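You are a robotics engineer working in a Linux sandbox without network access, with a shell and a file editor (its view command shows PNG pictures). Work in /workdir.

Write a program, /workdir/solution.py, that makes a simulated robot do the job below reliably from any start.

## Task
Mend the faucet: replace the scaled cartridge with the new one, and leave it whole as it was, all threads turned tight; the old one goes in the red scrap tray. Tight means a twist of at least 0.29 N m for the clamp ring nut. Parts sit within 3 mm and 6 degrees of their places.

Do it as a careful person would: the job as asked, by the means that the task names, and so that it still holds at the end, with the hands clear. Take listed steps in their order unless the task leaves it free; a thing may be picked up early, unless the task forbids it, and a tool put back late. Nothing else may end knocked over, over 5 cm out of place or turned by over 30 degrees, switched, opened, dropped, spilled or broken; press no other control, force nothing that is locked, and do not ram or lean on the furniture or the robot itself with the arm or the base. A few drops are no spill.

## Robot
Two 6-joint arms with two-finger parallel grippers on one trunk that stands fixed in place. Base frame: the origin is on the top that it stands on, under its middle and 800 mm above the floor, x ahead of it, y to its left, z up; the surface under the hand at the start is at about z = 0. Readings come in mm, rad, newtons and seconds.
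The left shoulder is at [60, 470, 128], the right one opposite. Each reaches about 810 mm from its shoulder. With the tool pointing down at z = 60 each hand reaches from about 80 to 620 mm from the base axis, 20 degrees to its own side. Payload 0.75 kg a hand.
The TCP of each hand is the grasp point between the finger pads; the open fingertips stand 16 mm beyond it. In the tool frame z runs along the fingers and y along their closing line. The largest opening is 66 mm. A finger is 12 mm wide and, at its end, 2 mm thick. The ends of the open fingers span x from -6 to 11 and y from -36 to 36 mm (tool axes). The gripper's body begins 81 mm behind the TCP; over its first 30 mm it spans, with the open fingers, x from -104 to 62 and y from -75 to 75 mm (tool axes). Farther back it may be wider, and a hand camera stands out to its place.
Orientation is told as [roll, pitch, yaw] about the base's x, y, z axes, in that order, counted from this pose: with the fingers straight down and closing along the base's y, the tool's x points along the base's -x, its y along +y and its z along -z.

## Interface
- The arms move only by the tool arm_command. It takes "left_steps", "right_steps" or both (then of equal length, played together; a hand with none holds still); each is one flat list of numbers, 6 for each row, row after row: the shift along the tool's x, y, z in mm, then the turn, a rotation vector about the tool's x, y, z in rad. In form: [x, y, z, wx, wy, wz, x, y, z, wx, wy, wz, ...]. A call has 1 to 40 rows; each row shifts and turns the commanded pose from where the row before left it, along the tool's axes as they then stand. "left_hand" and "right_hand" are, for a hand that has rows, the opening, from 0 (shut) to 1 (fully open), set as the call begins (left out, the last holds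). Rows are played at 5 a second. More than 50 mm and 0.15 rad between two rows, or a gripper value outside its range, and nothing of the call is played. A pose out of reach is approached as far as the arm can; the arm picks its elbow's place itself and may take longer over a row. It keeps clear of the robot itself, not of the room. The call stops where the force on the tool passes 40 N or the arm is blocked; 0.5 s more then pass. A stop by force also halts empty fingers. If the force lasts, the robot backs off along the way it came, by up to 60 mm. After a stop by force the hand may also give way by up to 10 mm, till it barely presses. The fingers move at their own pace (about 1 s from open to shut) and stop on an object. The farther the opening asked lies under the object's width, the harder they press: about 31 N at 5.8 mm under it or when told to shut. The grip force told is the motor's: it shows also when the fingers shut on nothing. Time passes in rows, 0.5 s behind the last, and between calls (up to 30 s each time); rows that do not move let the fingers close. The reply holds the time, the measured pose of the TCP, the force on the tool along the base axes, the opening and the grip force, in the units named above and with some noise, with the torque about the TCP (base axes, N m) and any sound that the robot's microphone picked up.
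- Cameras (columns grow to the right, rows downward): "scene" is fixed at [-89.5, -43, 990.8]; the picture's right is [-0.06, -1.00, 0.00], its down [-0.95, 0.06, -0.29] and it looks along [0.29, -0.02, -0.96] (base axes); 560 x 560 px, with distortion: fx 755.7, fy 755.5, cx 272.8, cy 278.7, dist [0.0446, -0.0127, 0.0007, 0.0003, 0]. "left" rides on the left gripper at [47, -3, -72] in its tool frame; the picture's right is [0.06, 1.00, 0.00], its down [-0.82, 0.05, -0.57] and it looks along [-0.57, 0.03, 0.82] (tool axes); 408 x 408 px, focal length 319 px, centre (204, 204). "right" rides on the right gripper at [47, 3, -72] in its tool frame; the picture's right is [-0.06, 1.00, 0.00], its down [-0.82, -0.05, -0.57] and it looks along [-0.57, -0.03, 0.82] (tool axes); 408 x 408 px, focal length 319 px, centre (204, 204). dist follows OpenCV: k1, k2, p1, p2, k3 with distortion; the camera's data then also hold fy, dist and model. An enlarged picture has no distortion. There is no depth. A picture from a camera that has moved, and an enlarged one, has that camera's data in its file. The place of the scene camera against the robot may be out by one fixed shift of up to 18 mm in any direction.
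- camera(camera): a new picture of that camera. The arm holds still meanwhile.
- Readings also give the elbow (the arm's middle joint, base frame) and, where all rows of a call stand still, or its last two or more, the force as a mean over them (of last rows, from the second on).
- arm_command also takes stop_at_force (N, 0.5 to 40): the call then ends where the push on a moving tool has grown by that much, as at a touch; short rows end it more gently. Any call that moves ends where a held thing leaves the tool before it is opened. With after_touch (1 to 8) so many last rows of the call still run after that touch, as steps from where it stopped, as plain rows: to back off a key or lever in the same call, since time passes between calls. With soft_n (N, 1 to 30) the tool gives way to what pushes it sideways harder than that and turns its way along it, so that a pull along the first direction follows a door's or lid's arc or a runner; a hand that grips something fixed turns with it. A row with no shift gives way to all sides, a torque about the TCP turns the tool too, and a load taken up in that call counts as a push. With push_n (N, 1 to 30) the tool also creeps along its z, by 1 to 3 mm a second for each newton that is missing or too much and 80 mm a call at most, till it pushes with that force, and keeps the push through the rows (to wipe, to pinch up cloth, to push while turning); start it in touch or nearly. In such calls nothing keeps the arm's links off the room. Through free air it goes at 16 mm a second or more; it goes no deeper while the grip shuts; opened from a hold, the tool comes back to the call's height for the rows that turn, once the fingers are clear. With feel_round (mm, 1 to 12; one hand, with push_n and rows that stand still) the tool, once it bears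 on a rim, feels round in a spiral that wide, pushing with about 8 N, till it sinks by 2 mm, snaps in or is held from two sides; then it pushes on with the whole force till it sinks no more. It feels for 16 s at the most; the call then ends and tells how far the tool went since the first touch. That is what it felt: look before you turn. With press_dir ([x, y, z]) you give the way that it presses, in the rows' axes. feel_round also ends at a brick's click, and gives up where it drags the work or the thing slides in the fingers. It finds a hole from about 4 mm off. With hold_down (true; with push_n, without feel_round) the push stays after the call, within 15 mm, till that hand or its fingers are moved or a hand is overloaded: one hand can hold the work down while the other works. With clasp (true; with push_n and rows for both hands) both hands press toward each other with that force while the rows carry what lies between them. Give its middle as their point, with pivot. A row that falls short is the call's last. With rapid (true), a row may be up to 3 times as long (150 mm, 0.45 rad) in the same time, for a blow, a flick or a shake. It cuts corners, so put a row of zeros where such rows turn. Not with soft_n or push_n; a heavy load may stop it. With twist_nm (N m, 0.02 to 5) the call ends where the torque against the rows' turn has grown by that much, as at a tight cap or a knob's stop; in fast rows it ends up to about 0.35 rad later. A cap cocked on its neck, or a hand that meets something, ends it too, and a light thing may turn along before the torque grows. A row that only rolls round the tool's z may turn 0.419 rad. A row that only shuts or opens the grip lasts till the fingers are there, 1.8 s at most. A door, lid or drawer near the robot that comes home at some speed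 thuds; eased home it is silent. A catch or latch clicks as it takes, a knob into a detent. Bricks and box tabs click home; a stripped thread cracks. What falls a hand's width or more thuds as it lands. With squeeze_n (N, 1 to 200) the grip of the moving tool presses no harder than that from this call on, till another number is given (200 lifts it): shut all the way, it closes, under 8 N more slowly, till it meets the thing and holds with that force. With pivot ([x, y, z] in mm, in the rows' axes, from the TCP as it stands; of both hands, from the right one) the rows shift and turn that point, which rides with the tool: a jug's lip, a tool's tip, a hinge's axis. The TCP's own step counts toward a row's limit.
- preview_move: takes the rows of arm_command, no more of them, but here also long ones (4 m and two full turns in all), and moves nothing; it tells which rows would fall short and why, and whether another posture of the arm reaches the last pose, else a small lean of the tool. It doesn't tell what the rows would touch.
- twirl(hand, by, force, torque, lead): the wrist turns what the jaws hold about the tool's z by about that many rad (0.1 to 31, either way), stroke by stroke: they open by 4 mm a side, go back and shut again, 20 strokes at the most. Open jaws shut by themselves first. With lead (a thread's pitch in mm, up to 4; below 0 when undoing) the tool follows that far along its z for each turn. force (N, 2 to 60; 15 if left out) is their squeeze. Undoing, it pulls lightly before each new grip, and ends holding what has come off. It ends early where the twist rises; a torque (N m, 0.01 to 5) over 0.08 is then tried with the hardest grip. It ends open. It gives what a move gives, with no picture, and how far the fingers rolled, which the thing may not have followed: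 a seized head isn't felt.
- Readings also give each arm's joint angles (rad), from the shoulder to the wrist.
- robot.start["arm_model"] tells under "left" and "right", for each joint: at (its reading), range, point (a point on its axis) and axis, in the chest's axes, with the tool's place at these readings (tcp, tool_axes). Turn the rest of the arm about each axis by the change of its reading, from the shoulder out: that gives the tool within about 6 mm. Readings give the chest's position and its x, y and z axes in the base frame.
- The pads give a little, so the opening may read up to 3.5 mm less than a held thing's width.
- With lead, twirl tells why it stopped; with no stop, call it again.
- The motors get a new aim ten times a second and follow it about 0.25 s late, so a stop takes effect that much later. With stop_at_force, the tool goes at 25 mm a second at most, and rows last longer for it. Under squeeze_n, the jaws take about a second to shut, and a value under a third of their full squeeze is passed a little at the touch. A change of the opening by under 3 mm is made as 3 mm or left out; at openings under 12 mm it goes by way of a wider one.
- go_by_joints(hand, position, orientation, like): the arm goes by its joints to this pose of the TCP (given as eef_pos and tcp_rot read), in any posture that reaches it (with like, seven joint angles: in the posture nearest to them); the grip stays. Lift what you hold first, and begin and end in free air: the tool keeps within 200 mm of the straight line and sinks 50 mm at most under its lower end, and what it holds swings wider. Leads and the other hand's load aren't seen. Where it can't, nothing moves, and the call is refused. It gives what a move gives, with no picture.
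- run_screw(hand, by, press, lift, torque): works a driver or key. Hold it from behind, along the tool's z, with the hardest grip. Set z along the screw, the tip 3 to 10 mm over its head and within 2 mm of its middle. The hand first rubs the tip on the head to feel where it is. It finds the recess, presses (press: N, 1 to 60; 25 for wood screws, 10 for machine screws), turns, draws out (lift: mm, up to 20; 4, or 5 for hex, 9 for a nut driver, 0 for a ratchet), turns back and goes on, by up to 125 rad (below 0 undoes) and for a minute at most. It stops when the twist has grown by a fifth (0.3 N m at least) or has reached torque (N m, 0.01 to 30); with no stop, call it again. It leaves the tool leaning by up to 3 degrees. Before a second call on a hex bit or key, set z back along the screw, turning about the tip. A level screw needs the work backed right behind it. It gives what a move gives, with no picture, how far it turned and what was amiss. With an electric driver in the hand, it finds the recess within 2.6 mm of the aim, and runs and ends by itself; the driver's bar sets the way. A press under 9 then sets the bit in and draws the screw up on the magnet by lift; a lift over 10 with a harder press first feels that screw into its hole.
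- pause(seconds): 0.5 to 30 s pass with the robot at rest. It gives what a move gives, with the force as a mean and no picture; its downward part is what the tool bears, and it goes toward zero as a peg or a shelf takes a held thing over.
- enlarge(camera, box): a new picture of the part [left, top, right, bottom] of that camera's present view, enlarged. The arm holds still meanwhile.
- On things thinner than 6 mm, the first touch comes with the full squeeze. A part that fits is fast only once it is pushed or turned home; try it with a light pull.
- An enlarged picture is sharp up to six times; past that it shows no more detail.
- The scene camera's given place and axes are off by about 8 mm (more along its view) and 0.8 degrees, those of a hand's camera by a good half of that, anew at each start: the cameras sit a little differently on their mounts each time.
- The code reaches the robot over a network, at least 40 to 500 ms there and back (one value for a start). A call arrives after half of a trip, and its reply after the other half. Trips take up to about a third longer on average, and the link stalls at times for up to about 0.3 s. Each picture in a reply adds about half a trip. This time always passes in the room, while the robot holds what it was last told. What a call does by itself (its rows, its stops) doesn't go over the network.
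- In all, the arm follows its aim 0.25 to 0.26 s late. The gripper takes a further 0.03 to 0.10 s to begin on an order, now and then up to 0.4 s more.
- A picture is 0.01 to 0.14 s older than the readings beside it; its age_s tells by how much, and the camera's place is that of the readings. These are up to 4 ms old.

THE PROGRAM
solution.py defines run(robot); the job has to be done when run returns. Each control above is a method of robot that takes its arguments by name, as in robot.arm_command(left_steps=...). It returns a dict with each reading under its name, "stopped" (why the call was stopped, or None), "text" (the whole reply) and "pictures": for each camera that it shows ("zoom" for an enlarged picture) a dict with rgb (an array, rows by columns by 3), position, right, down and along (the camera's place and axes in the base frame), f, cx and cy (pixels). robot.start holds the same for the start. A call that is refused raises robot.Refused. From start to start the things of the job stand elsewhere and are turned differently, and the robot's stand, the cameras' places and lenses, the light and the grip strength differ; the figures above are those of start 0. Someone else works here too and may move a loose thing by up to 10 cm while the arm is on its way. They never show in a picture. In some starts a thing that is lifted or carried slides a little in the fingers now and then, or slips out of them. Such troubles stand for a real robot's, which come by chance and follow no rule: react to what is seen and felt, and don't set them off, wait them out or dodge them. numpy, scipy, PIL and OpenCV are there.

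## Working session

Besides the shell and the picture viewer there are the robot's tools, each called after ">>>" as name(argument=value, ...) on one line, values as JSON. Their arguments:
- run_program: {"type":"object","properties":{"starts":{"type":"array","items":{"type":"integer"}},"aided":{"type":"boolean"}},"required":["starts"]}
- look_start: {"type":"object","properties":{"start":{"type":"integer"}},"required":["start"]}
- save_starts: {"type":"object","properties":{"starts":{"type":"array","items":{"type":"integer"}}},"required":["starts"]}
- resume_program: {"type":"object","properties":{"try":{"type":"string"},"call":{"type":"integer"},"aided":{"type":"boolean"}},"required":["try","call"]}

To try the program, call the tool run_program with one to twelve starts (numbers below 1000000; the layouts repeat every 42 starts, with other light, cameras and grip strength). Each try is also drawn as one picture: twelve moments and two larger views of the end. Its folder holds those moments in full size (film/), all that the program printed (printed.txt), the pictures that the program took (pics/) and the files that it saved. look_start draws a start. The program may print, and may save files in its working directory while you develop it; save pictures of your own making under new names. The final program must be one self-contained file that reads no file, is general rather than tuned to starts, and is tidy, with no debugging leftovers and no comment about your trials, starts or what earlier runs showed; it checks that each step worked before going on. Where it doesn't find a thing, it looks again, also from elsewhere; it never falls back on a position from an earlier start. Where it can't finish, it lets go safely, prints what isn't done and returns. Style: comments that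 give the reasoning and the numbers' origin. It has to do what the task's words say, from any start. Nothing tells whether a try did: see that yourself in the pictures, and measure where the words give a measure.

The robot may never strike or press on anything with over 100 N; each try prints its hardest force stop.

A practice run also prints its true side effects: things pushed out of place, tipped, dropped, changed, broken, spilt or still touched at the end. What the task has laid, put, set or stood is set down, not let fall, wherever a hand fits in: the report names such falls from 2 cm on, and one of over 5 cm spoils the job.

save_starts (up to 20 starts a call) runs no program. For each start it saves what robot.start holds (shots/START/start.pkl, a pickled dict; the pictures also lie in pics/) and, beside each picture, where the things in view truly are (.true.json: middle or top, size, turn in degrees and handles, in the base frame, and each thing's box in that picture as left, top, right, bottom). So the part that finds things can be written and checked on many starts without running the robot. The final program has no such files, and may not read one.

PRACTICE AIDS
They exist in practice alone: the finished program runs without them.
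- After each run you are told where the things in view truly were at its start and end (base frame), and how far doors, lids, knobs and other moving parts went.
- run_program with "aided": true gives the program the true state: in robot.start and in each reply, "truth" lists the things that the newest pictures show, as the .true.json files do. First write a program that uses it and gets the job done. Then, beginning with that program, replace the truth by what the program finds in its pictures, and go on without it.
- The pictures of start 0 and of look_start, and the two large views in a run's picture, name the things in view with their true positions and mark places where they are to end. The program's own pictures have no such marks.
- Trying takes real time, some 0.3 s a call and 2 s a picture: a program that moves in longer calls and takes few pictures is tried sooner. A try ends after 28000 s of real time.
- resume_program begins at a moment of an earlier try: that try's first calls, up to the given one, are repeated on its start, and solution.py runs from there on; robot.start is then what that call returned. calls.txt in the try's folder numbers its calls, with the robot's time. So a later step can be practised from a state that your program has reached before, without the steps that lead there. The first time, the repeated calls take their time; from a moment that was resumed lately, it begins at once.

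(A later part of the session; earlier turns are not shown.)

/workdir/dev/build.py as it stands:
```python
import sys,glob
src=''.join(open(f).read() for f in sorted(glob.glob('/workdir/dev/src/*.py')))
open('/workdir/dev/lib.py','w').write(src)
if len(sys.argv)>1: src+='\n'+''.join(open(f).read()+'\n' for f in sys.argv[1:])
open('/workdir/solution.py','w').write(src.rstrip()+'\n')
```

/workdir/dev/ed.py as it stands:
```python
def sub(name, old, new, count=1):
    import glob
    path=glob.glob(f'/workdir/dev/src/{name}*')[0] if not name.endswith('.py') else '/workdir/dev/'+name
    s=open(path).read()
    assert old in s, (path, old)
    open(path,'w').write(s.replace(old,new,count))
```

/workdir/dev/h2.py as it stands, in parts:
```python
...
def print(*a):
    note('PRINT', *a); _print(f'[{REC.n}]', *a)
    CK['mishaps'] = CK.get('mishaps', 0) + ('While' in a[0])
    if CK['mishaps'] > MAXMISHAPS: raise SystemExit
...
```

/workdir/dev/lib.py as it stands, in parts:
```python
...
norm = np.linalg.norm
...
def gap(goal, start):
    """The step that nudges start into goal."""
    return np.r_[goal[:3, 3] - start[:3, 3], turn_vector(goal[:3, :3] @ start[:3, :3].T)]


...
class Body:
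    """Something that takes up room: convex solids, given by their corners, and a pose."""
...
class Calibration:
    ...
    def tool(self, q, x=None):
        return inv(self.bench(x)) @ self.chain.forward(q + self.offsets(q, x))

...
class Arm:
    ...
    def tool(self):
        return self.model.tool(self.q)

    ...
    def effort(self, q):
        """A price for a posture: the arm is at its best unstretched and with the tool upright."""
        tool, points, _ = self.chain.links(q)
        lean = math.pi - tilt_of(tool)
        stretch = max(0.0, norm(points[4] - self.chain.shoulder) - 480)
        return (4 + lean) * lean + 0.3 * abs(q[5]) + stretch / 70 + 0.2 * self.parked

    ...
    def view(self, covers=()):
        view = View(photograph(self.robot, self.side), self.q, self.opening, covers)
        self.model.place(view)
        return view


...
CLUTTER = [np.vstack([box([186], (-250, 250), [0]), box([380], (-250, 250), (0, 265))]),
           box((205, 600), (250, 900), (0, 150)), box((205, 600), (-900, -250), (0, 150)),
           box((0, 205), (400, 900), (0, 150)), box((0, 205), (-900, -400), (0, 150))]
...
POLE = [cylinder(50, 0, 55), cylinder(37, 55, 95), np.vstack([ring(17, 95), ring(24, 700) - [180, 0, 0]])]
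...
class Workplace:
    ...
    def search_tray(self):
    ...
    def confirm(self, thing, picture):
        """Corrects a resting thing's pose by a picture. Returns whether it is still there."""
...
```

View /workdir/dev/a.png

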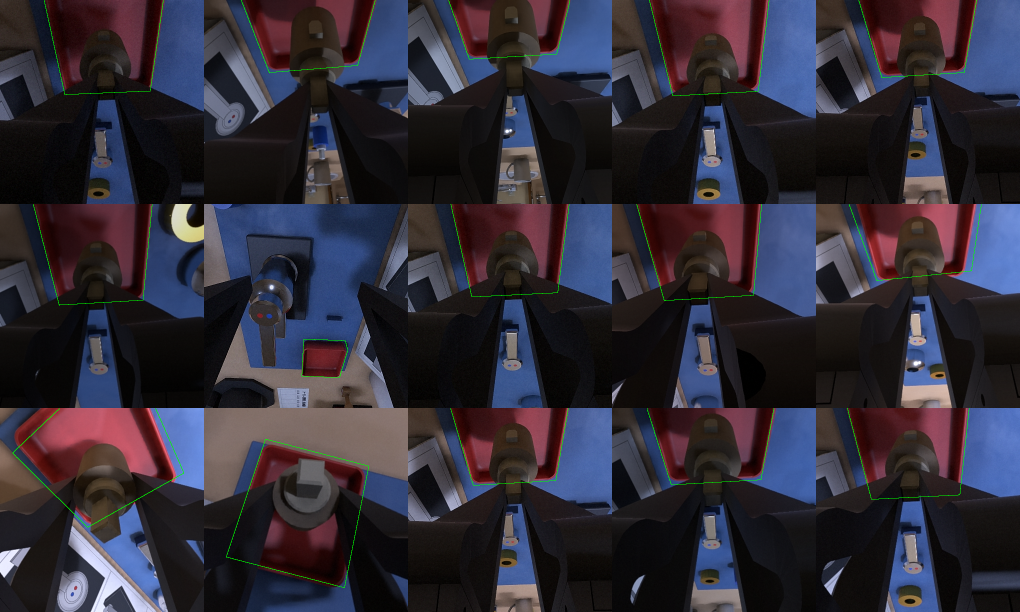

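```bash
cd /workdir; cat runs/038_start2128/printed.txt; grep -n -i "reach" runs/038_start2128/calls.txt | cut -c1-300; cat dev/src/50_arm.py
```

```text
While trying to put in the new cartridge: the left arm was stopped: a pose was out of its reach.
The nut is tight: 0.41 N m after 3.1 turns.
The faucet is mended.


# ---------------------------------------------------------------------------------------------
# Moving a soft arm
# ---------------------------------------------------------------------------------------------

def hand_shape(opening):
    """Balls (x, y, z, radius) that take in the hand: fingers, rail, both cameras and the wrist."""
    finger = np.array([[3, 1, 11, 5], [3, 2, 2, 8], [3, 5, -12, 12], [-6, 8, -32, 14], [12, 8, -32, 14],
                       [-16, 11, -56, 16], [16, 11, -56, 16], [0, 11, -72, 18]]) + [0, opening / 2, 0, 0]
    rail = [[x, y, -98, 17] for x in (-12, 12) for y in range(-60, 61, 20)]
    cameras = [[48, 0, -86, 17]] + [[x, y, z, 20] for x, z in ((-75, -106), (-106, -116)) for y in (-12, 12)]
    wrist = [[-10, 0, z, 48] for z in (-150, -200)]
    return np.vstack([finger, finger * [1, -1, 1, 1], rail, cameras, wrist])


def loaded_shape(opening, part, grasp):
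    return np.vstack([hand_shape(opening), np.c_[apply(grasp, part.bulk), np.zeros(len(part.bulk))]])


class Arm:
    """One arm, steered joint by joint, so that sag, friction and pushes can be allowed for.

    A joint is a spring between its aim and where it is. It trails the aim by its sag plus a band
    of friction in the direction of travel, and presses by whatever the aim lies beyond that."""

    STIFFNESS = np.array([60.0, 130.0, 100.0, 10.0, 37.0, 10.0])        # N m / rad
    SAG = np.array([0, -2.5, -2.5, 0, 0, 0]) * 1e-3                     # rad per N m of weight
    BAND = np.array([4.5, 11.5, 8.5, 3, 2.5, 5]) * 1e-3                 # rad
    REACH = 600             # shoulder to wrist; the arm is straight at 606
    FOOT = 110              # nearer to its own first axis, the robot will not take a hand

    def __init__(self, robot, side):
        self.robot, self.side = robot, side
        self.sign = 1 if side == "left" else -1
        self.chain = Chain(robot.start, side)
        self.load = self.grasp = self.width = None      # the part in hand, its pose in the tool's frame
        self.sounds = ""
        self.read(robot.start)
        self.mount = inv(self.chain.forward(self.q)) @ Picture(robot.start["pictures"][side]).pose
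        self.model = None
        self.aim, self.commanded = self.q.copy(), self.chain.forward(self.q)
        self.way = np.zeros(6)                  # the direction in which each joint was last driven
        self.parked = False

    def read(self, reply):
        told = pose(Rotation.from_euler("xyz", reply[self.side + "_tcp_rot"]).as_matrix() @ TOOL_DOWN,
                    reply[self.side + "_eef_pos"])
        joints = np.array(reply[self.side + "_joint angles"])[JOINTS]
        self.q = self.chain.inverse(told, joints)       # the pose is told more finely than the joints
        if self.q is None:
            self.q = joints
        self.opening = reply[self.side + "_width"]
        self.force = np.array(reply[self.side + "_contact_force"])
        self.twist = reply[self.side + "_moment"][2]
        self.sounds += str(reply.get("heard") or "")
        if self.load is not None:
            self.load.pose = self.tool() @ self.grasp

    def roll(self):
        """The last joint's angle, counted anticlockwise from above; the arms are mirror images."""
        return self.sign * self.q[5]

    def tool(self):
        return self.model.tool(self.q)

    def shape(self):
        if self.load is None:
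            return hand_shape(self.opening)
        return loaded_shape(self.opening, self.load, self.grasp)

    def effort(self, q):
        """A price for a posture: the arm is at its best unstretched and with the tool upright."""
        tool, points, _ = self.chain.links(q)
        lean = math.pi - tilt_of(tool)
        stretch = max(0.0, norm(points[4] - self.chain.shoulder) - 480)
        return (4 + lean) * lean + 0.3 * abs(q[5]) + stretch / 70 + 0.2 * self.parked

    def solve(self, tool, near=None, spare=0.0):
        """The joint readings for a true pose, or None unless it is reached with `spare` mm left."""
        tip, wrist = apply(self.model.bench() @ tool, [[0, 0, 0], [0, 0, -200]])
        from_foot = min(norm((point - self.chain.points[0])[:2]) for point in (tip, wrist))
        if norm(wrist - self.chain.shoulder) > self.REACH - spare or from_foot < self.FOOT + spare:
            return None
        if near is None:        # start from a posture that faces the goal, with the elbow up
            x, y = (wrist - self.chain.shoulder)[:2]
            near = np.array([math.atan2(y, x) * self.chain.axes[0, 2], 0.2, 1.5, 0.0, 1.4, 0.0])
            now = self.chain.forward(near)
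            near[5] = self.chain.links(near)[2][5] @ turn_vector((self.model.bench() @ tool @ inv(now))[:3, :3])
        q = self.model.readings_for(tool, near)
        if q is None:
            return None
        q[5] = wrap(q[5])
        room = np.r_[q - self.chain.limits[:, 0], self.chain.limits[:, 1] - q, 1.5 - abs(q[3]), q[4] - 0.2]
        return q if room.min() > 0.04 + spare / 150 else None       # the last two keep off the wrist's flip

    def reaches(self, tool, spare):
        return self.solve(tool, None, spare) is not None

    def lag(self, q, way):
        return self.SAG * self.chain.weight_torques(q) + self.BAND * way

    def jump(self, told):
        """Goes to a pose as the robot reads it. This also makes the commanded pose known."""
        angles = Rotation.from_matrix(told[:3, :3] @ TOOL_DOWN).as_euler("xyz")
        self.read(self.robot.go_by_joints(hand=self.side, position=told[:3, 3].tolist(),
                                          orientation=angles.tolist()))
        self.aim, self.commanded = self.chain.inverse(told, self.q), told

    def play(self, aims, **options):
        """Drives the joints' aims through a list."""
        rows, reached, last, commanded = [], [], self.aim, self.commanded
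        for aim in aims:
            step = gap(self.chain.forward(aim), self.chain.forward(last))
            count = int(max(norm(step[:3]) / 42, norm(step[3:]) / 0.135, abs(aim[5] - last[5]) / 0.135)) + 1
            for share in np.arange(1, count + 1) / count:
                between = last + share * (aim - last)
                row = inv(commanded) @ self.chain.forward(between)
                # The robot keeps a row to 0.1 mm and 0.01 degrees; the next row makes up the rest.
                shift, spin = row[:3, 3].round(1), np.radians(np.degrees(turn_vector(row[:3, :3])).round(2))
                commanded = commanded @ pose(turn(spin), shift)
                rows.append(np.r_[shift, spin])
                reached.append((between, commanded))
            last = aim
        self.parked = False
        for done in range(0, len(rows), 40):
            options[self.side + "_steps"] = np.ravel(rows[done:done + 40]).tolist()
            reply = self.robot.arm_command(**options)
            self.read(reply)
            self.aim, self.commanded = reached[done:done + 40][-1]
            stopped = reply["stopped"] or ("out of reach" in reply["text"] and "a pose was out of its reach")
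            if stopped:     # the robot now holds the arm where it is
                self.way = np.zeros(6)
                self.aim = self.q + self.lag(self.q, self.way)
                self.commanded = self.chain.forward(self.aim)
            if self.load is not None and self.opening < self.width - 4:
                part, self.load = self.load, None
                part.lost = True
                raise Mishap("the %s slipped out of the fingers" % part.name)
            if stopped:
                raise Mishap("the %s arm was stopped: %s" % (self.side, stopped))

    def follow(self, path, extra=0.0):
        """Drives the joints themselves along a list of angles."""
        aims, last = [], self.q
        for q in path:
            self.way = np.where(np.abs(q - last) > 0.0012, np.sign(q - last), self.way)
            aims.append(q + self.lag(q, self.way) + extra)
            last = q
        self.play(aims + aims[-1:] * 2)

    def line(self, start, goal, q, stride=15.0, spare=0.0):
        """Joint angles along the short, straight way between two true poses; None if out of reach."""
        step, path = gap(goal, start), []
        count = int(max(norm(step[:3]) / stride, norm(step[3:]) / 0.12)) + 1
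        for share in np.arange(1, count + 1) / count:
            q = self.solve(nudged(start, share * step), q, spare)
            if q is None:
                return None
            path.append(q)
        return path

    def move(self, goal, stride=15.0):
        path = self.line(self.tool(), goal, self.q, stride)
        if path is None:
            raise Mishap("a pose is out of the %s arm's reach" % self.side)
        self.follow(path)

    def trim(self, goal, point):
        """Puts a point of the tool over its goal with the wrist alone, which has little friction."""
        tool = self.tool()
        slopes = self.chain.jacobian(self.q + self.model.offsets(self.q))[:, 3:]
        spin = self.model.bench()[:3, :3].T @ slopes[3:]
        shift = self.model.bench()[:3, :3].T @ slopes[:3] + np.cross(spin.T, tool[:3, :3] @ point).T
        miss = np.r_[(apply(goal, point) - apply(tool, point))[:2], gap(goal, tool)[3:] @ tool[:3, 2]]
        step = np.r_[0, 0, 0, np.linalg.lstsq(np.vstack([shift[:2], tool[:3, 2] @ spin]), miss, rcond=0.001)[0]]
        step = np.clip(step, -0.03, 0.03) * (np.abs(step) > [1, 1, 1, 0.0015, 0.0015, 0.008])
        way = np.where(step != 0, np.sign(step), self.way)
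        aim = self.aim + 0.6 * (step + self.BAND * (way - self.way))
        self.way = way
        self.play([aim] * 2)

    def settle(self, goal, point=PAD, within=0.8):
        """Closes in on a pose until a point of the tool is over its place within so many mm."""
        q = self.solve(goal, self.q)
        if q is None:
            raise Mishap("a pose is out of the %s arm's reach" % self.side)
        self.way[:3] = 0        # aims in the middle of the bands, so that the big joints do not creep
        self.play([np.r_[(q + self.lag(q, self.way))[:3], self.aim[3:]]] * 2)
        misses = []
        for _ in range(5):
            tool = self.tool()
            misses.append(norm((apply(goal, point) - apply(tool, point))[:2]))
            if misses[-1] < within and abs(gap(goal, tool)[5]) < 0.02:
                break
            if len(misses) > 2 and misses[-1] > max(misses[-3], 2.0):       # something holds the hand
                break
            self.trim(goal, point)

    def relax(self):
        """Takes off whatever the arm presses with."""
        self.way = np.zeros(6)
        self.play([self.q + self.lag(self.q, self.way)] * 2)

    def give(self, force):
        """How far the aims must lead for the tool to push up with this force (N)."""
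        return self.chain.jacobian(self.q)[2] * force * 1e-3 / self.STIFFNESS

    def slide(self, goal, most, stride=4.0, until=None):
        """Goes straight up or down to a pose in short steps, pushing harder where it sticks.

        Returns whether it got there, or heard the sound `until`, with no more than `most` N."""
        height, force, self.sounds = self.tool()[2, 3], 0.0, ""
        sense = np.sign(goal[2, 3] - height)
        for _ in range(60):
            left = sense * (goal[2, 3] - height)
            if left < 1.0 or (until and until in self.sounds):
                return True
            ahead = shifted(goal, z=-sense * max(0.0, left - stride))
            q, further = self.solve(ahead, self.q), self.solve(shifted(ahead, z=-1), self.q)
            if q is None or further is None:
                raise Mishap("a pose is out of the %s arm's reach" % self.side)
            self.way = np.clip(sense * (q - further) / 0.0005, -1, 1)
            self.play([q + self.lag(q, self.way) + self.give(sense * force)] * 2)
            gained, height = sense * (self.tool()[2, 3] - height), self.tool()[2, 3]
            if gained > 0.7:
                force = max(0.0, force - 0.4 * max(0.0, gained - 2))        # the arm gives 0.4 N / mm
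            elif until and until in self.sounds:
                return True
            elif force >= most or abs(self.force[2]) > 31:                  # the robot stops at 40 N
                break
            else:
                force = min(most, force + 1.5 + 0.15 * force)
        return False

    def feel(self, goal):
        """Circles and twists a little while bearing down, so that a part on a rim finds its way in."""
        level, path = shifted(goal, z=self.tool()[2, 3] - goal[2, 3]), []
        for angle in np.linspace(0, 4 * math.pi, 25)[1:]:
            step = np.r_[2.2 * math.cos(angle), 2.2 * math.sin(angle), 0, 0, 0, 0.15 * math.sin(1.5 * angle)]
            path.append(self.solve(nudged(level, math.sin(angle / 4) * step), self.q))
        self.follow([q for q in path if q is not None], self.give(-4.0))

    def wait(self):
        self.read(self.robot.pause(seconds=0.5))
        return self

    def hold(self, part, grasp):
        self.load, self.grasp, self.width = part, grasp, self.opening
        part.pose = self.tool() @ grasp

    def grip(self, opening):
        self.load = None
        self.play([self.aim] * 2, **{self.side + "_hand": opening / FULL_OPENING})

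    def view(self, covers=()):
        view = View(photograph(self.robot, self.side), self.q, self.opening, covers)
        self.model.place(view)
        return view
```

```bash
cd /workdir; wc -l runs/038_start2128/calls.txt; grep -n -i -E "stop|short|reach" runs/038_start2128/calls.txt | cut -c1-250 | head; sed -n '225,285p' runs/038_start2128/calls.txt | cut -c1-150; grep -n -A22 "== put_on_new" runs/039_start2128/trace.txt | cut -c1-200
```

```text
526 runs/038_start2128/calls.txt
225 501.8 s arm_command
226 503.9 s arm_command
227 505.0 s arm_command
228 506.3 s arm_command
229 508.6 s arm_command
230 509.7 s arm_command
231 518.1 s arm_command
232 519.0 s go_by_joints
233 538.4 s arm_command
234 538.6 s camera
235 540.1 s arm_command
236 542.5 s arm_command
237 543.6 s arm_command
238 545.1 s arm_command
239 553.2 s arm_command
240 553.4 s camera
241 554.8 s arm_command
242 555.8 s arm_command
243 557.0 s arm_command
244 558.1 s arm_command
245 559.1 s arm_command
246 560.2 s arm_command
247 561.3 s arm_command
248 562.6 s arm_command
249 564.9 s arm_command
250 566.2 s arm_command
251 574.8 s arm_command
252 574.9 s camera
253 579.4 s arm_command
254 579.5 s camera
255 583.9 s arm_command
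256 584.3 s camera
257 597.4 s arm_command
258 597.6 s camera
259 606.5 s arm_command
260 608.0 s arm_command
261 608.2 s camera
262 612.6 s arm_command
263 612.8 s camera
264 617.6 s arm_command
265 617.8 s camera
266 631.2 s arm_command
267 632.6 s arm_command
268 635.1 s arm_command
269 636.1 s arm_command
270 637.2 s arm_command
271 638.3 s arm_command
272 639.8 s arm_command
273 648.7 s arm_command
274 657.5 s arm_command
275 659.4 s arm_command
276 659.5 s camera
277 660.9 s arm_command
278 662.0 s arm_command
279 663.1 s arm_command
280 664.2 s arm_command
281 665.3 s arm_command
282 666.4 s arm_command
283 667.8 s arm_command
284 670.1 s arm_command
285 671.4 s arm_command
104: 211   468 == put_on_new
105- 211   468 detour new cartridge to [136.8 206.3  28.9] b-107 t90 leans [-117.2   39.9   25.4] y-19 l1.1 [125.8 206.9  36.4] y-17 l19.7
106- 212   483   follow 17 miss [-1.  -0.   1.3] r [  56.8 -423.9  292.9] y91 l0.3 w66.1 F[4.4 2.1 4. ] M-0.11
107- 214   492   follow 36 miss [ 0.1  0.1 -1.7] l [-116.1   39.6   78.7] y-19 l1.1 w66.1 F[ 0.3 -1.4  3.8] M-0.17
108- 215   492 confirm new cartridge True q0.40 [-107.5   36.7   17.2] b-108 t89 | true c[-140.   51.   18.] b161 t90 (mine c[-142.7   47.5   16.9])
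109- 217   496   follow 7 miss [ 0.5  1.4 -0.5] l [-117.    41.5   24.9] y-19 l1.2 w56.0 F[ 0.4 -0.7  4.2] M0.08
110- 220   500 settle [ 0.3  0.3 -0.6] l [-117.1   40.5   24.8] y-19 l1.2 w56.0 F[-0.5 -0.5 -0.9] M0.11
111- 221   501 take new cartridge True  l [-117.6   40.5   24.9] y-19 l1.3 w33.3 F[-0.1  4.  -0.2] M0.09 grip 33.5 to [136.8 206.3  28.9] b-107 t90
112- 222   508   follow 26 miss [-0.3  0.7 -1.1] l [125.3 207.9  54.8] y-18 l19.6 w33.3 F[-5.1  6.5 -0.4] M0.11
113- 223   508 grasp new cartridge q0.46 step [-0.4  0.3 -0.3 -0.1 -0.3 -0.1] | true c[103. 218.  49.] b163 t91 (mine c[100.9 217.6  45.9])
114- 230   516 slide False goal 29.3 l [126.1 206.   32.6] y-18 l19.7 w33.3 F[ 2.2 -3.8 17. ] M-0.07
115- 230   516 let_go l [126.1 206.   32.6] y-18 l19.7 w33.3 F[ 2.2 -3.8 17. ] M-0.07
116- 233   520   follow 6 miss [-0.3 -0.6  0. ] l [121.8 189.5  86.2] y-17 l19.9 w55.2 F[ 0.2  1.1 -4.4] M0.08
117- 235   527   follow 18 miss [-0.1 -0.1  0.3] l [ 64.  188.3 125.3] y36 l0.2 w66.1 F[ 5.7 -6.5  0.6] M-0.12
118- 237   531   follow 16 miss [ 0.6 -0.9  1.6] l [ 70.7 248.5 126.6] y-47 l0.1 w66.1 F[ 3.1 -5.5 -0.8] M0.14
119- 239   536   follow 18 miss [-0.5  1.7 -2. ] l [132.5 251.  123. ] y-133 l0.3 w66.1 F[-0.2 -0.5  4.2] M0.08
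120- 240   536 identify new cartridge 3 near [101.6 215.6  27.5] q0.45 w285 5s [137.7 206.1  27.1] b73 t89 | true c[105. 216.  28.] b162 t90 (mine c[102.9 218.   28.9])
121- 240   536 detour new cartridge to [ 99.2 176.2   9. ] b13 t0 leans [ 94.6 219.6  32.5] y163 l33.1 [ 97.2 171.8  54.2] y66 l56.2
122- 241   549   follow 19 miss [-2.2 -0.9 -2.1] l [ 63.7 227.7  76.5] y162 l32.6 w66.1 F[ 0.2 -0.8  4. ] M0.02
123- 242   549 confirm new cartridge True q0.47 [137.  204.7  27.1] b73 t89 | true c[105. 216.  28.] b162 t90 (mine c[102.3 216.8  28.9])
124- 244   553   follow 7 miss [-0.7  0.4 -2.3] l [ 93.3 218.8  30.2] y162 l32.9 w56.0 F[-2.7  3.4  2.9] M0.01
125- 248   557 settle [ 0.4  0.2 -1.2] l [ 94.4 218.6  31.2] y162 l33.2 w56.0 F[ 2.2 -1.1 -2.2] M-0.18
126- 249   559 take new cartridge True  l [ 92.9 219.2  31.2] y163 l32.7 w33.3 F[ 0.3 -1.8  0.2] M0.01 grip 32.6 to [ 99.2 176.2   9. ] b13 t0
```

```bash
cd /workdir; grep -n go_by runs/038_start2128/calls.txt | tr '\n' ';'; echo; sed -n '285,345p' runs/038_start2128/calls.txt | awk '{printf "%s:%s:%s  ", $1,$2,substr($4,1,3)}'; echo; sed -n '127,175p' runs/039_start2128/trace.txt | cut -c1-190
```

```text
1:1 2.7 s go_by_joints;2:2 5.1 s go_by_joints;21:21 62.6 s go_by_joints;39:39 120.2 s go_by_joints;49:49 151.9 s go_by_joints;80:80 204.3 s go_by_joints;192:192 430.0 s go_by_joints;222:222 491.8 s go_by_joints;232:232 519.0 s go_by_joints;489:489 1020.6 s go_by_joints;525:525 1078.1 s go_by_joints;
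285:671.4:arm  286:676.8:arm  287:677.0:cam  288:681.2:arm  289:681.4:cam  290:685.9:arm  291:686.0:cam  292:696.2:arm  293:696.4:cam  294:698.0:arm  295:700.5:arm  296:701.5:arm  297:703.0:arm  298:709.6:arm  299:709.8:cam  300:711.4:arm  301:712.5:arm  302:713.6:arm  303:714.6:arm  304:715.8:arm  305:716.8:arm  306:717.9:arm  307:719.0:arm  308:720.1:arm  309:721.2:arm  310:722.3:arm  311:723.4:arm  312:724.4:arm  313:725.5:arm  314:726.6:arm  315:727.7:arm  316:729.2:arm  317:731.5:arm  318:733.1:arm  319:742.2:arm  320:743.4:arm  321:743.6:cam  322:744.8:arm  323:747.4:arm  324:748.5:arm  325:749.6:arm  326:750.7:arm  327:751.8:arm  328:752.9:arm  329:753.9:arm  330:755.4:arm  331:760.3:arm  332:760.5:cam  333:762.1:arm  334:763.1:arm  335:764.2:arm  336:765.5:arm  337:766.6:arm  338:767.7:arm  339:768.8:arm  340:769.8:arm  341:771.0:arm  342:772.0:arm  343:773.1:arm  344:774.2:arm  345:775.3:arm  
 251   575   follow 71 miss [-0.3 -0.9 -1.7] l [ 97.4 172.   73.7] y66 l56.1 w33.3 F[-2.6  8.8  0.2] M-0.15
 252   575 grasp new cartridge q0.45 step [-0.  -0.1  1.6  0.7 -0.3  0. ] | true c[101. 172.  65.] b14 t1 (mine c[ 99.  173.1  65.6])
 258   582 slide False goal 46.8 l [ 96.7 173.4  54.7] y65 l56.0 w33.3 F[-0.2 -0.1 12.8] M-0.17
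 258   582 let_go l [ 96.7 173.4  54.7] y65 l56.0 w33.3 F[-0.2 -0.1 12.8] M-0.17
 261   587   follow 6 miss [-1.8 -0.6 -1.7] l [ 75.5 130.8  83.3] y66 l55.3 w55.2 F[-3.2  9.9  0.4] M-0.04
 263   594   follow 21 miss [0.2 0.1 0.8] l [ 69.6 153.2 125.8] y36 l0.2 w66.1 F[ 4.1 -7.6  0.4] M0.13
 265   598   follow 15 miss [-0.8  0.4  0.9] l [ 73.2 201.3 125.9] y-47 l0.0 w66.1 F[ 5.4 -5.7  0.4] M0.11
 267   603   follow 16 miss [-0.1 -0.1 -1.4] l [123.2 200.8 123.6] y-133 l0.3 w66.1 F[-6.2  5.5 -0.5] M0.12
 268   603 identify new cartridge 3 near [ 98.6 174.4  45.8] q0.49 w302 8s [ 99.6 175.6  10. ] b13 t0 | true c[101. 173.  46.] b14 t0 (mine c[ 99.8 174.   46.7])
 269   614   follow 11 miss [-1.1 -0.5 -0.9] l [ 99.3 171.9 136.1] y-77 l0.1 w66.1 F[-4.5  5.8 -1.8] M-0.08
 270   614 confirm new cartridge True q0.49 [ 99.7 175.8   9. ] b14 t0 | true c[101. 173.  46.] b14 t0 (mine c[100.1 174.2  45.8])
 272   619   follow 7 miss [-2.1 -1.4 -0.6] l [ 98.4 171.2  81.4] y-76 l0.3 w30.0 F[-0.6 -0.9  2.3] M-0.05
 274   621 settle [-0.2  0.4 -1. ] l [100.2 173.   80.9] y-76 l0.3 w30.0 F[-0.8  0.3 -0.7] M0.03
 275   622 take new cartridge True  l [101.1 171.8  81.1] y-76 l0.4 w7.8 F[ 0.6 -1.3  0.3] M0.05 grip 33.2 to [-0.1 -0.7 61. ] b0 t0
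 276   627   follow 18 miss [-0.   1.  -0.9] l [ -0.1  -4.  185.2] y-90 l0.3 w7.8 F[-2.9 11.5 -4.6] M-0.09
 277   627 faucet True (62, 0) [ 0.5 -0.7  0. ] b0 t0 | true c[  0. -29.  52.] b0 t0 (mine c[  0.5 -25.7  50. ])
 277   627 grasp new cartridge q0.51 step [-0.   0.7  1.3  0.2  0.   0. ] | true c[  0.  -1. 151.] b0 t0 (mine c[  0.1  -0.8 151.2])
 281   632 settle [ 0.1  0.5 -1.9] l [  0.5  -5.  169.8] y-90 l0.2 w7.8 F[-2.8  7.2 -4.6] M0.03
 291   643 slide False goal 124.8 l [ -0.1  -5.2 132.3] y-90 l0.8 w7.8 F[ 0.   0.6 13.3] M-0.04
 291   643 let_go l [ -0.1  -5.2 132.3] y-90 l0.8 w7.8 F[ 0.   0.6 13.3] M-0.04
 294   648   follow 6 miss [-0.1  0.3 -2.1] l [ -0.3  -3.9 185.6] y-90 l0.6 w30.0 F[-3.8 11.1 -4.9] M-0.03
 295   649 == put_on_clamp
 296   654   follow 16 miss [0.5 0.7 0.2] l [123.4  80.4  84.2] y-140 l0.2 w65.8 F[ 0.4 -1.   3.2] M0.12
 297   654 confirm clamp ring nut True q0.51 [125.6  81.5   9. ] b-80 t0 | true c[127.  80.  20.] b-40 t0 (mine c[125.6  81.5  19.9])
 299   658   follow 7 miss [ 1.3  0.6 -0.5] l [124.4  80.   28.5] y-140 l0.1 w65.8 F[ 0.3 -1.4  2.8] M-0.05
 305   664 settle [ 0.6 -0.8 -0.7] l [123.8  78.6  28.3] y-140 l0.3 w65.8 F[ 3.2 -4.2 -0.9] M-0.08
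 306   666 take clamp ring nut True  l [123.   79.5  28.5] y-140 l0.2 w48.7 F[ 4.3 -6.9  2.5] M-0.02 grip 33.3 to [ 0.5 -0.7 87. ] b0 t0
 307   671   follow 19 miss [ 1.1  0.2 -1.2] l [  3.2  -3.4 173.3] y-60 l0.3 w48.7 F[-1.1  5.5 -2.3] M-0.08
 308   671 faucet True (48, 4) [0.2 0.6 0. ] b0 t0 | true c[  0. -29.  52.] b0 t0 (mine c[  0.3 -24.4  50. ])
 308   671 grasp clamp ring nut q0.51 step [ 0.2 -0.4 -0.2 -0.5 -0.3 -0. ] | true c[  2.   0. 164.] b40 t0 (mine c[  1.7  -0.7 164.5])
 312   676 settle [ 0.7  0.3 -1.1] l [  2.4  -1.9 160.6] y-60 l0.6 w48.7 F[-0.5  1.  -1. ] M-0.04
 324   689 slide False goal 104.2 l [  1.4  -2.7 111.1] y-60 l0.3 w48.7 F[ 0.4 -2.3 16.1] M0.04
 324   689 let_go l [  1.4  -2.7 111.1] y-60 l0.3 w48.7 F[ 0.4 -2.3 16.1] M0.04
 327   694   follow 6 miss [-0.7 -0.1  0.6] l [  0.8  -2.5 166.7] y-60 l0.3 w65.5 F[-0.9  1.6 -4.3] M-0.02
 328   695 == tighten
 330   696 faucet True (68, 12) [0.1 0.4 0. ] b0 t0 | true c[  0. -29.  52.] b0 t0 (mine c[  0.2 -24.6  50. ])
 332   700   follow 7 miss [ 0.8 -0.4  0.3] l [  2.5  -2.8 111.8] y-60 l0.3 w65.5 F[ 0.6 -1.3  3.6] M0.07
 335   704 settle [-0.1 -0.1 -2. ] l [  1.7  -2.5 109.5] y-60 l0.2 w65.5 F[ 1.9 -5.9  0.2] M-0.02
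 336   706 take clamp ring nut True  l [  0.8  -2.4 109.7] y-60 l0.4 w48.7 F[ 1.2 -2.1 -0.8] M0.04 grip 33.1 to [ 0.2  0.6 91.5] b0 t0
 339   713 turn 2.26 l [  2.8   3.9 109.9] y69 l0.2 w60.5 F[ 2.2 -9.6  0.3] M-0.11
 343   717 settle [-0.2 -0.1 -1. ] l [  1.2   3.4 110.5] y69 l0.4 w60.5 F[-0.2  2.8 -1.6] M0.12
 357   751 turn 5.22 l [  2.3   5.6 108.9] y69 l0.3 w60.5 F[ 1.4 -3.7 -2.4] M-0.07
 360   754 settle [ 0.6 -0.4 -1.1] l [  1.9   3.2 109.1] y69 l0.4 w60.5 F[ 1.  -4.7  0.9] M0.06
 374   787 turn 5.22 l [  0.8   3.3 108. ] y69 l0.1 w60.5 F[ 2.4 -8.9 -0.5] M-0.12
 375   788 settle [-0.4 -0.5 -1.1] l [  0.9   3.1 108. ] y69 l0.0 w60.5 F[ 1.7 -3.3  0.5] M-0.1
 389   821 turn 5.22 l [  1.6   4.3 106.4] y69 l0.3 w60.2 F[ 3.  -8.4 -1.4] M-0.08
 391   823 settle [ 0.2  0.5 -1.1] l [  1.5   4.  106.7] y69 l0.2 w60.2 F[-0.7  4.4 -0.7] M-0.15
 407   848 turn -0.18 l [ -2.   -2.  105.6] y-130 l0.1 w47.9 F[-1.  -3.   6.5] M0.58
 410   852 turn -0.04 l [ -2.   -1.6 105.6] y-132 l0.1 w47.9 F[-3.2  3.3 -9.4] M0.63
```

```bash
cd /workdir; cat > solution.py <<'E'
def run(robot):
    print(robot.start["text"][:1500])
E
sed -n '220,233p' runs/038_start2128/calls.txt
```

```text
220 474.1 s camera
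221 490.9 s arm_command
222 491.8 s go_by_joints
223 500.2 s arm_command
224 500.4 s camera
225 501.8 s arm_command
226 503.9 s arm_command
227 505.0 s arm_command
228 506.3 s arm_command
229 508.6 s arm_command
230 509.7 s arm_command
231 518.1 s arm_command
232 519.0 s go_by_joints
233 538.4 s arm_command
```

>>> resume_program(try="038_start2128", call=226)

```text
start 2128: the program ran to its end; ended at 504 s after 0 calls; force stops 0; side effects: none; picture: runs/040_start2128/film.png
truly, at the start (base frame, mm): new cartridge middle [60.0, 51.0, 18.0], turned 71.0 degrees; dome cover middle [200.0, 0.0, 102.0], turned -90.0 degrees; faucet handle middle [200.0, -34.0, 136.0], turned -90.0 degrees; scrap top [300.0, -230.0, 13.0], turned -90.0 degrees; red scrap tray middle [300.0, -230.0, 23.0], turned -90.0 degrees; faucet body middle [200.0, -28.0, 52.0], turned -90.0 degrees; blue work board middle [240.0, -10.0, 13.0], turned -90.0 degrees; faucet leaflet middle [483.0, -10.0, 133.0], turned -90.0 degrees; new toilet roll middle [510.0, -320.0, 57.0], turned 0.0 degrees; check stamp middle [400.0, -410.0, 35.0], turned -90.0 degrees; measuring jug middle [470.0, 320.0, 73.0], turned 140.0 degrees; cleaning check card middle [230.0, -490.0, 0.0], turned -88.0 degrees; ink pad lid middle [485.0, -575.0, 2.0], turned to 180.0 degrees (shut 0.0, open 180.0)
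truly, at the end (base frame, mm): new cartridge middle [60.0, 51.0, 18.0], turned 71.0 degrees; clamp ring nut middle [327.0, 81.0, 20.0], turned -129.0 degrees; dome cover middle [210.0, 143.0, 27.0], turned -90.0 degrees; faucet handle middle [311.0, -63.0, 23.0], turned -91.0 degrees; scaled cartridge middle [302.0, -227.0, 50.0], turned -91.0 degrees; scrap top [300.0, -230.0, 13.0], turned -90.0 degrees; faucet body middle [200.0, -29.0, 52.0], turned -90.0 degrees; blue work board middle [240.0, -10.0, 13.0], turned -90.0 degrees; cleaning check card middle [230.0, -490.0, 0.0], turned -88.0 degrees; check stamp middle [400.0, -410.0, 35.0], turned -90.0 degrees; red scrap tray middle [300.0, -230.0, 23.0], turned -90.0 degrees; new toilet roll middle [510.0, -320.0, 57.0], turned 0.0 degrees; faucet leaflet middle [483.0, -10.0, 133.0], turned -90.0 degrees
truly, parts that move: ink pad lid turns from 0 (shut) to 180 (open) degrees: 180 at the start, 180 to 180 on the way, 180 at the end
clock: 503.9
left_eef_pos: [78.1, 47.6, 32.6]
left_tcp_rot: [0.017, -0.063, 2.818]
left_contact_force: [1.8, -1.7, 3.5]
left_moment: [0.1, -0.01, 0.04]
left_width: 56.0
left_finger_force: 0.0
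left_joint angles: [1.497, 0.379, 0.0, 1.728, 0.075, 1.045, -2.005]
left_elbow: [71.9, 304.2, 385.0]
left hand out of reach, approached as far as the arm can: row 7 (row 7: the arm would meet the robot's body; short by 6.0 mm and 0.0 rad)
right_eef_pos: [254.3, -417.0, 290.6]
right_tcp_rot: [0.016, -0.085, 1.621]
right_contact_force: [-0.5, -0.7, 0.5]
right_moment: [0.0, -0.04, 0.01]
right_width: 66.1
right_finger_force: 0.1
right_joint angles: [0.182, -0.496, 0.0, 1.833, 0.087, 1.808, -1.422]
right_elbow: [-29.0, -485.9, 419.9]
left joints allow a turn about the tool's z of: [0.0, -0.349]
chest position: [0.2, 0.1, 128.1]
chest axes: [[1.0, 0.0, 0.0], [0.0, 1.0, 0.0], [0.0, 0.0, 1.0]]
```

```bash
cd /workdir/dev; export OMP_NUM_THREADS=1; cat ed.py; cat > e1.py <<'E'
from ed import sub
sub('55', '''        self.clutter, self.pole = Body(CLUTTER, np.eye(4)), Body(POLE)
''', '''        self.clutter, self.pole = Body(CLUTTER, np.eye(4)), Body(POLE)
        self.failed = []        # the tool's poses for the grips that were tried since the last good one
''')
sub('55', '''            return plan.arm.effort(q) + plan.arm.effort(end) + swing + 5 * abs(tool[2, 1])
''', '''            # What kept a grip from working, such as the robot's guard round its body, may well do so again.
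            steps = [gap(start @ plan.grasp, other) for other in self.failed]
            failures = sum(norm(step[:3]) < 6 and norm(step[3:]) < 0.1 for step in steps)
            return plan.arm.effort(q) + plan.arm.effort(end) + swing + 5 * abs(tool[2, 1]) + 3 * failures
''')
sub('60', '''        goal = part.pose @ plan.grasp
        if norm(gap(part.pose, before)[:3]) > 3:
''', '''        goal = part.pose @ plan.grasp
        self.failed.append(goal)        # until it has worked
        if norm(gap(part.pose, before)[:3]) > 3:
''')
sub('60', '''        # The pads centre the part and square it up; along them it stays where it stood.
''', '''        self.failed.clear()
        # The pads centre the part and square it up; along them it stays where it stood.
''')
sub('60', '''        for _ in range(6):
            if self.tray.lost:
                self.search_tray()
''', '''        for _ in range(6):
            sure = False
            if self.tray.lost:
                before = self.tray.pose
                self.search_tray()
                sure = norm(gap(self.tray.pose, before)[:3]) < 8    # it was only hidden by hand and load
''')
sub('60', '''            if self.confirm(self.tray, plan.arm.view().picture):
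''', '''            if sure or self.confirm(self.tray, plan.arm.view().picture):
''')
E
python3 e1.py; cd ..; python3 dev/build.py; awk 'length>112' solution.py; cd dev; time python3 dry.py 5 28 2>&1 | tail -8
```

```text
def sub(name, old, new, count=1):
    import glob
    path=glob.glob(f'/workdir/dev/src/{name}*')[0] if not name.endswith('.py') else '/workdir/dev/'+name
    s=open(path).read()
    assert old in s, (path, old)
    open(path,'w').write(s.replace(old,new,count))
    match = fit_turn(self.handle, [self.sight(picture, self.handle)], home, ANY_WAY[:3] / 5)
                                   ~~~~~~~~~~^^^^^^^^^^^^^^^^^^^^^^
  File "/workdir/dev/lib.py", line 1592, in sight
    return Sight(picture, self.known(thing) + [self.rest, self.pole])
  File "/workdir/dev/lib.py", line 665, in __init__
    image = blur(np.log(picture.rgb + 60), 0.8)         # the 60 evens out the grain of dark parts
                        ^^^^^^^^^^^
AttributeError: 'int' object has no attribute 'rgb'
real	0m5.419s
user	0m5.239s
sys	0m0.064s
```

```bash
cd /workdir/dev; export OMP_NUM_THREADS=1; grep -n "confirm_grasp" dry.py; echo 'x' >/dev/null; sed -i 's/^\(\s*\)\(.*confirm_grasp *=.*\)$/\1\2; Job.check_handle=lambda *a: None/' dry.py; grep -n "check_handle" dry.py | cut -c1-200;  time python3 dry.py 5 28 2>&1 | tail -8 | cut -c1-200
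```

```text
51:    J.overview=lambda:[J.park(a) for a in J.arms]; J.confirm=lambda t,p:True; J.confirm_faucet=lambda p:True; J.confirm_grasp=lambda a,p:None
51:    J.overview=lambda:[J.park(a) for a in J.arms]; J.confirm=lambda t,p:True; J.confirm_faucet=lambda p:True; J.confirm_grasp=lambda a,p:None; Job.check_handle=lambda *a: None
5 [250.   0.] ok 5s sim 604 
28 [200.   0.] ok 16s sim 703 
real	0m21.288s
user	0m21.229s
sys	0m0.048s
```

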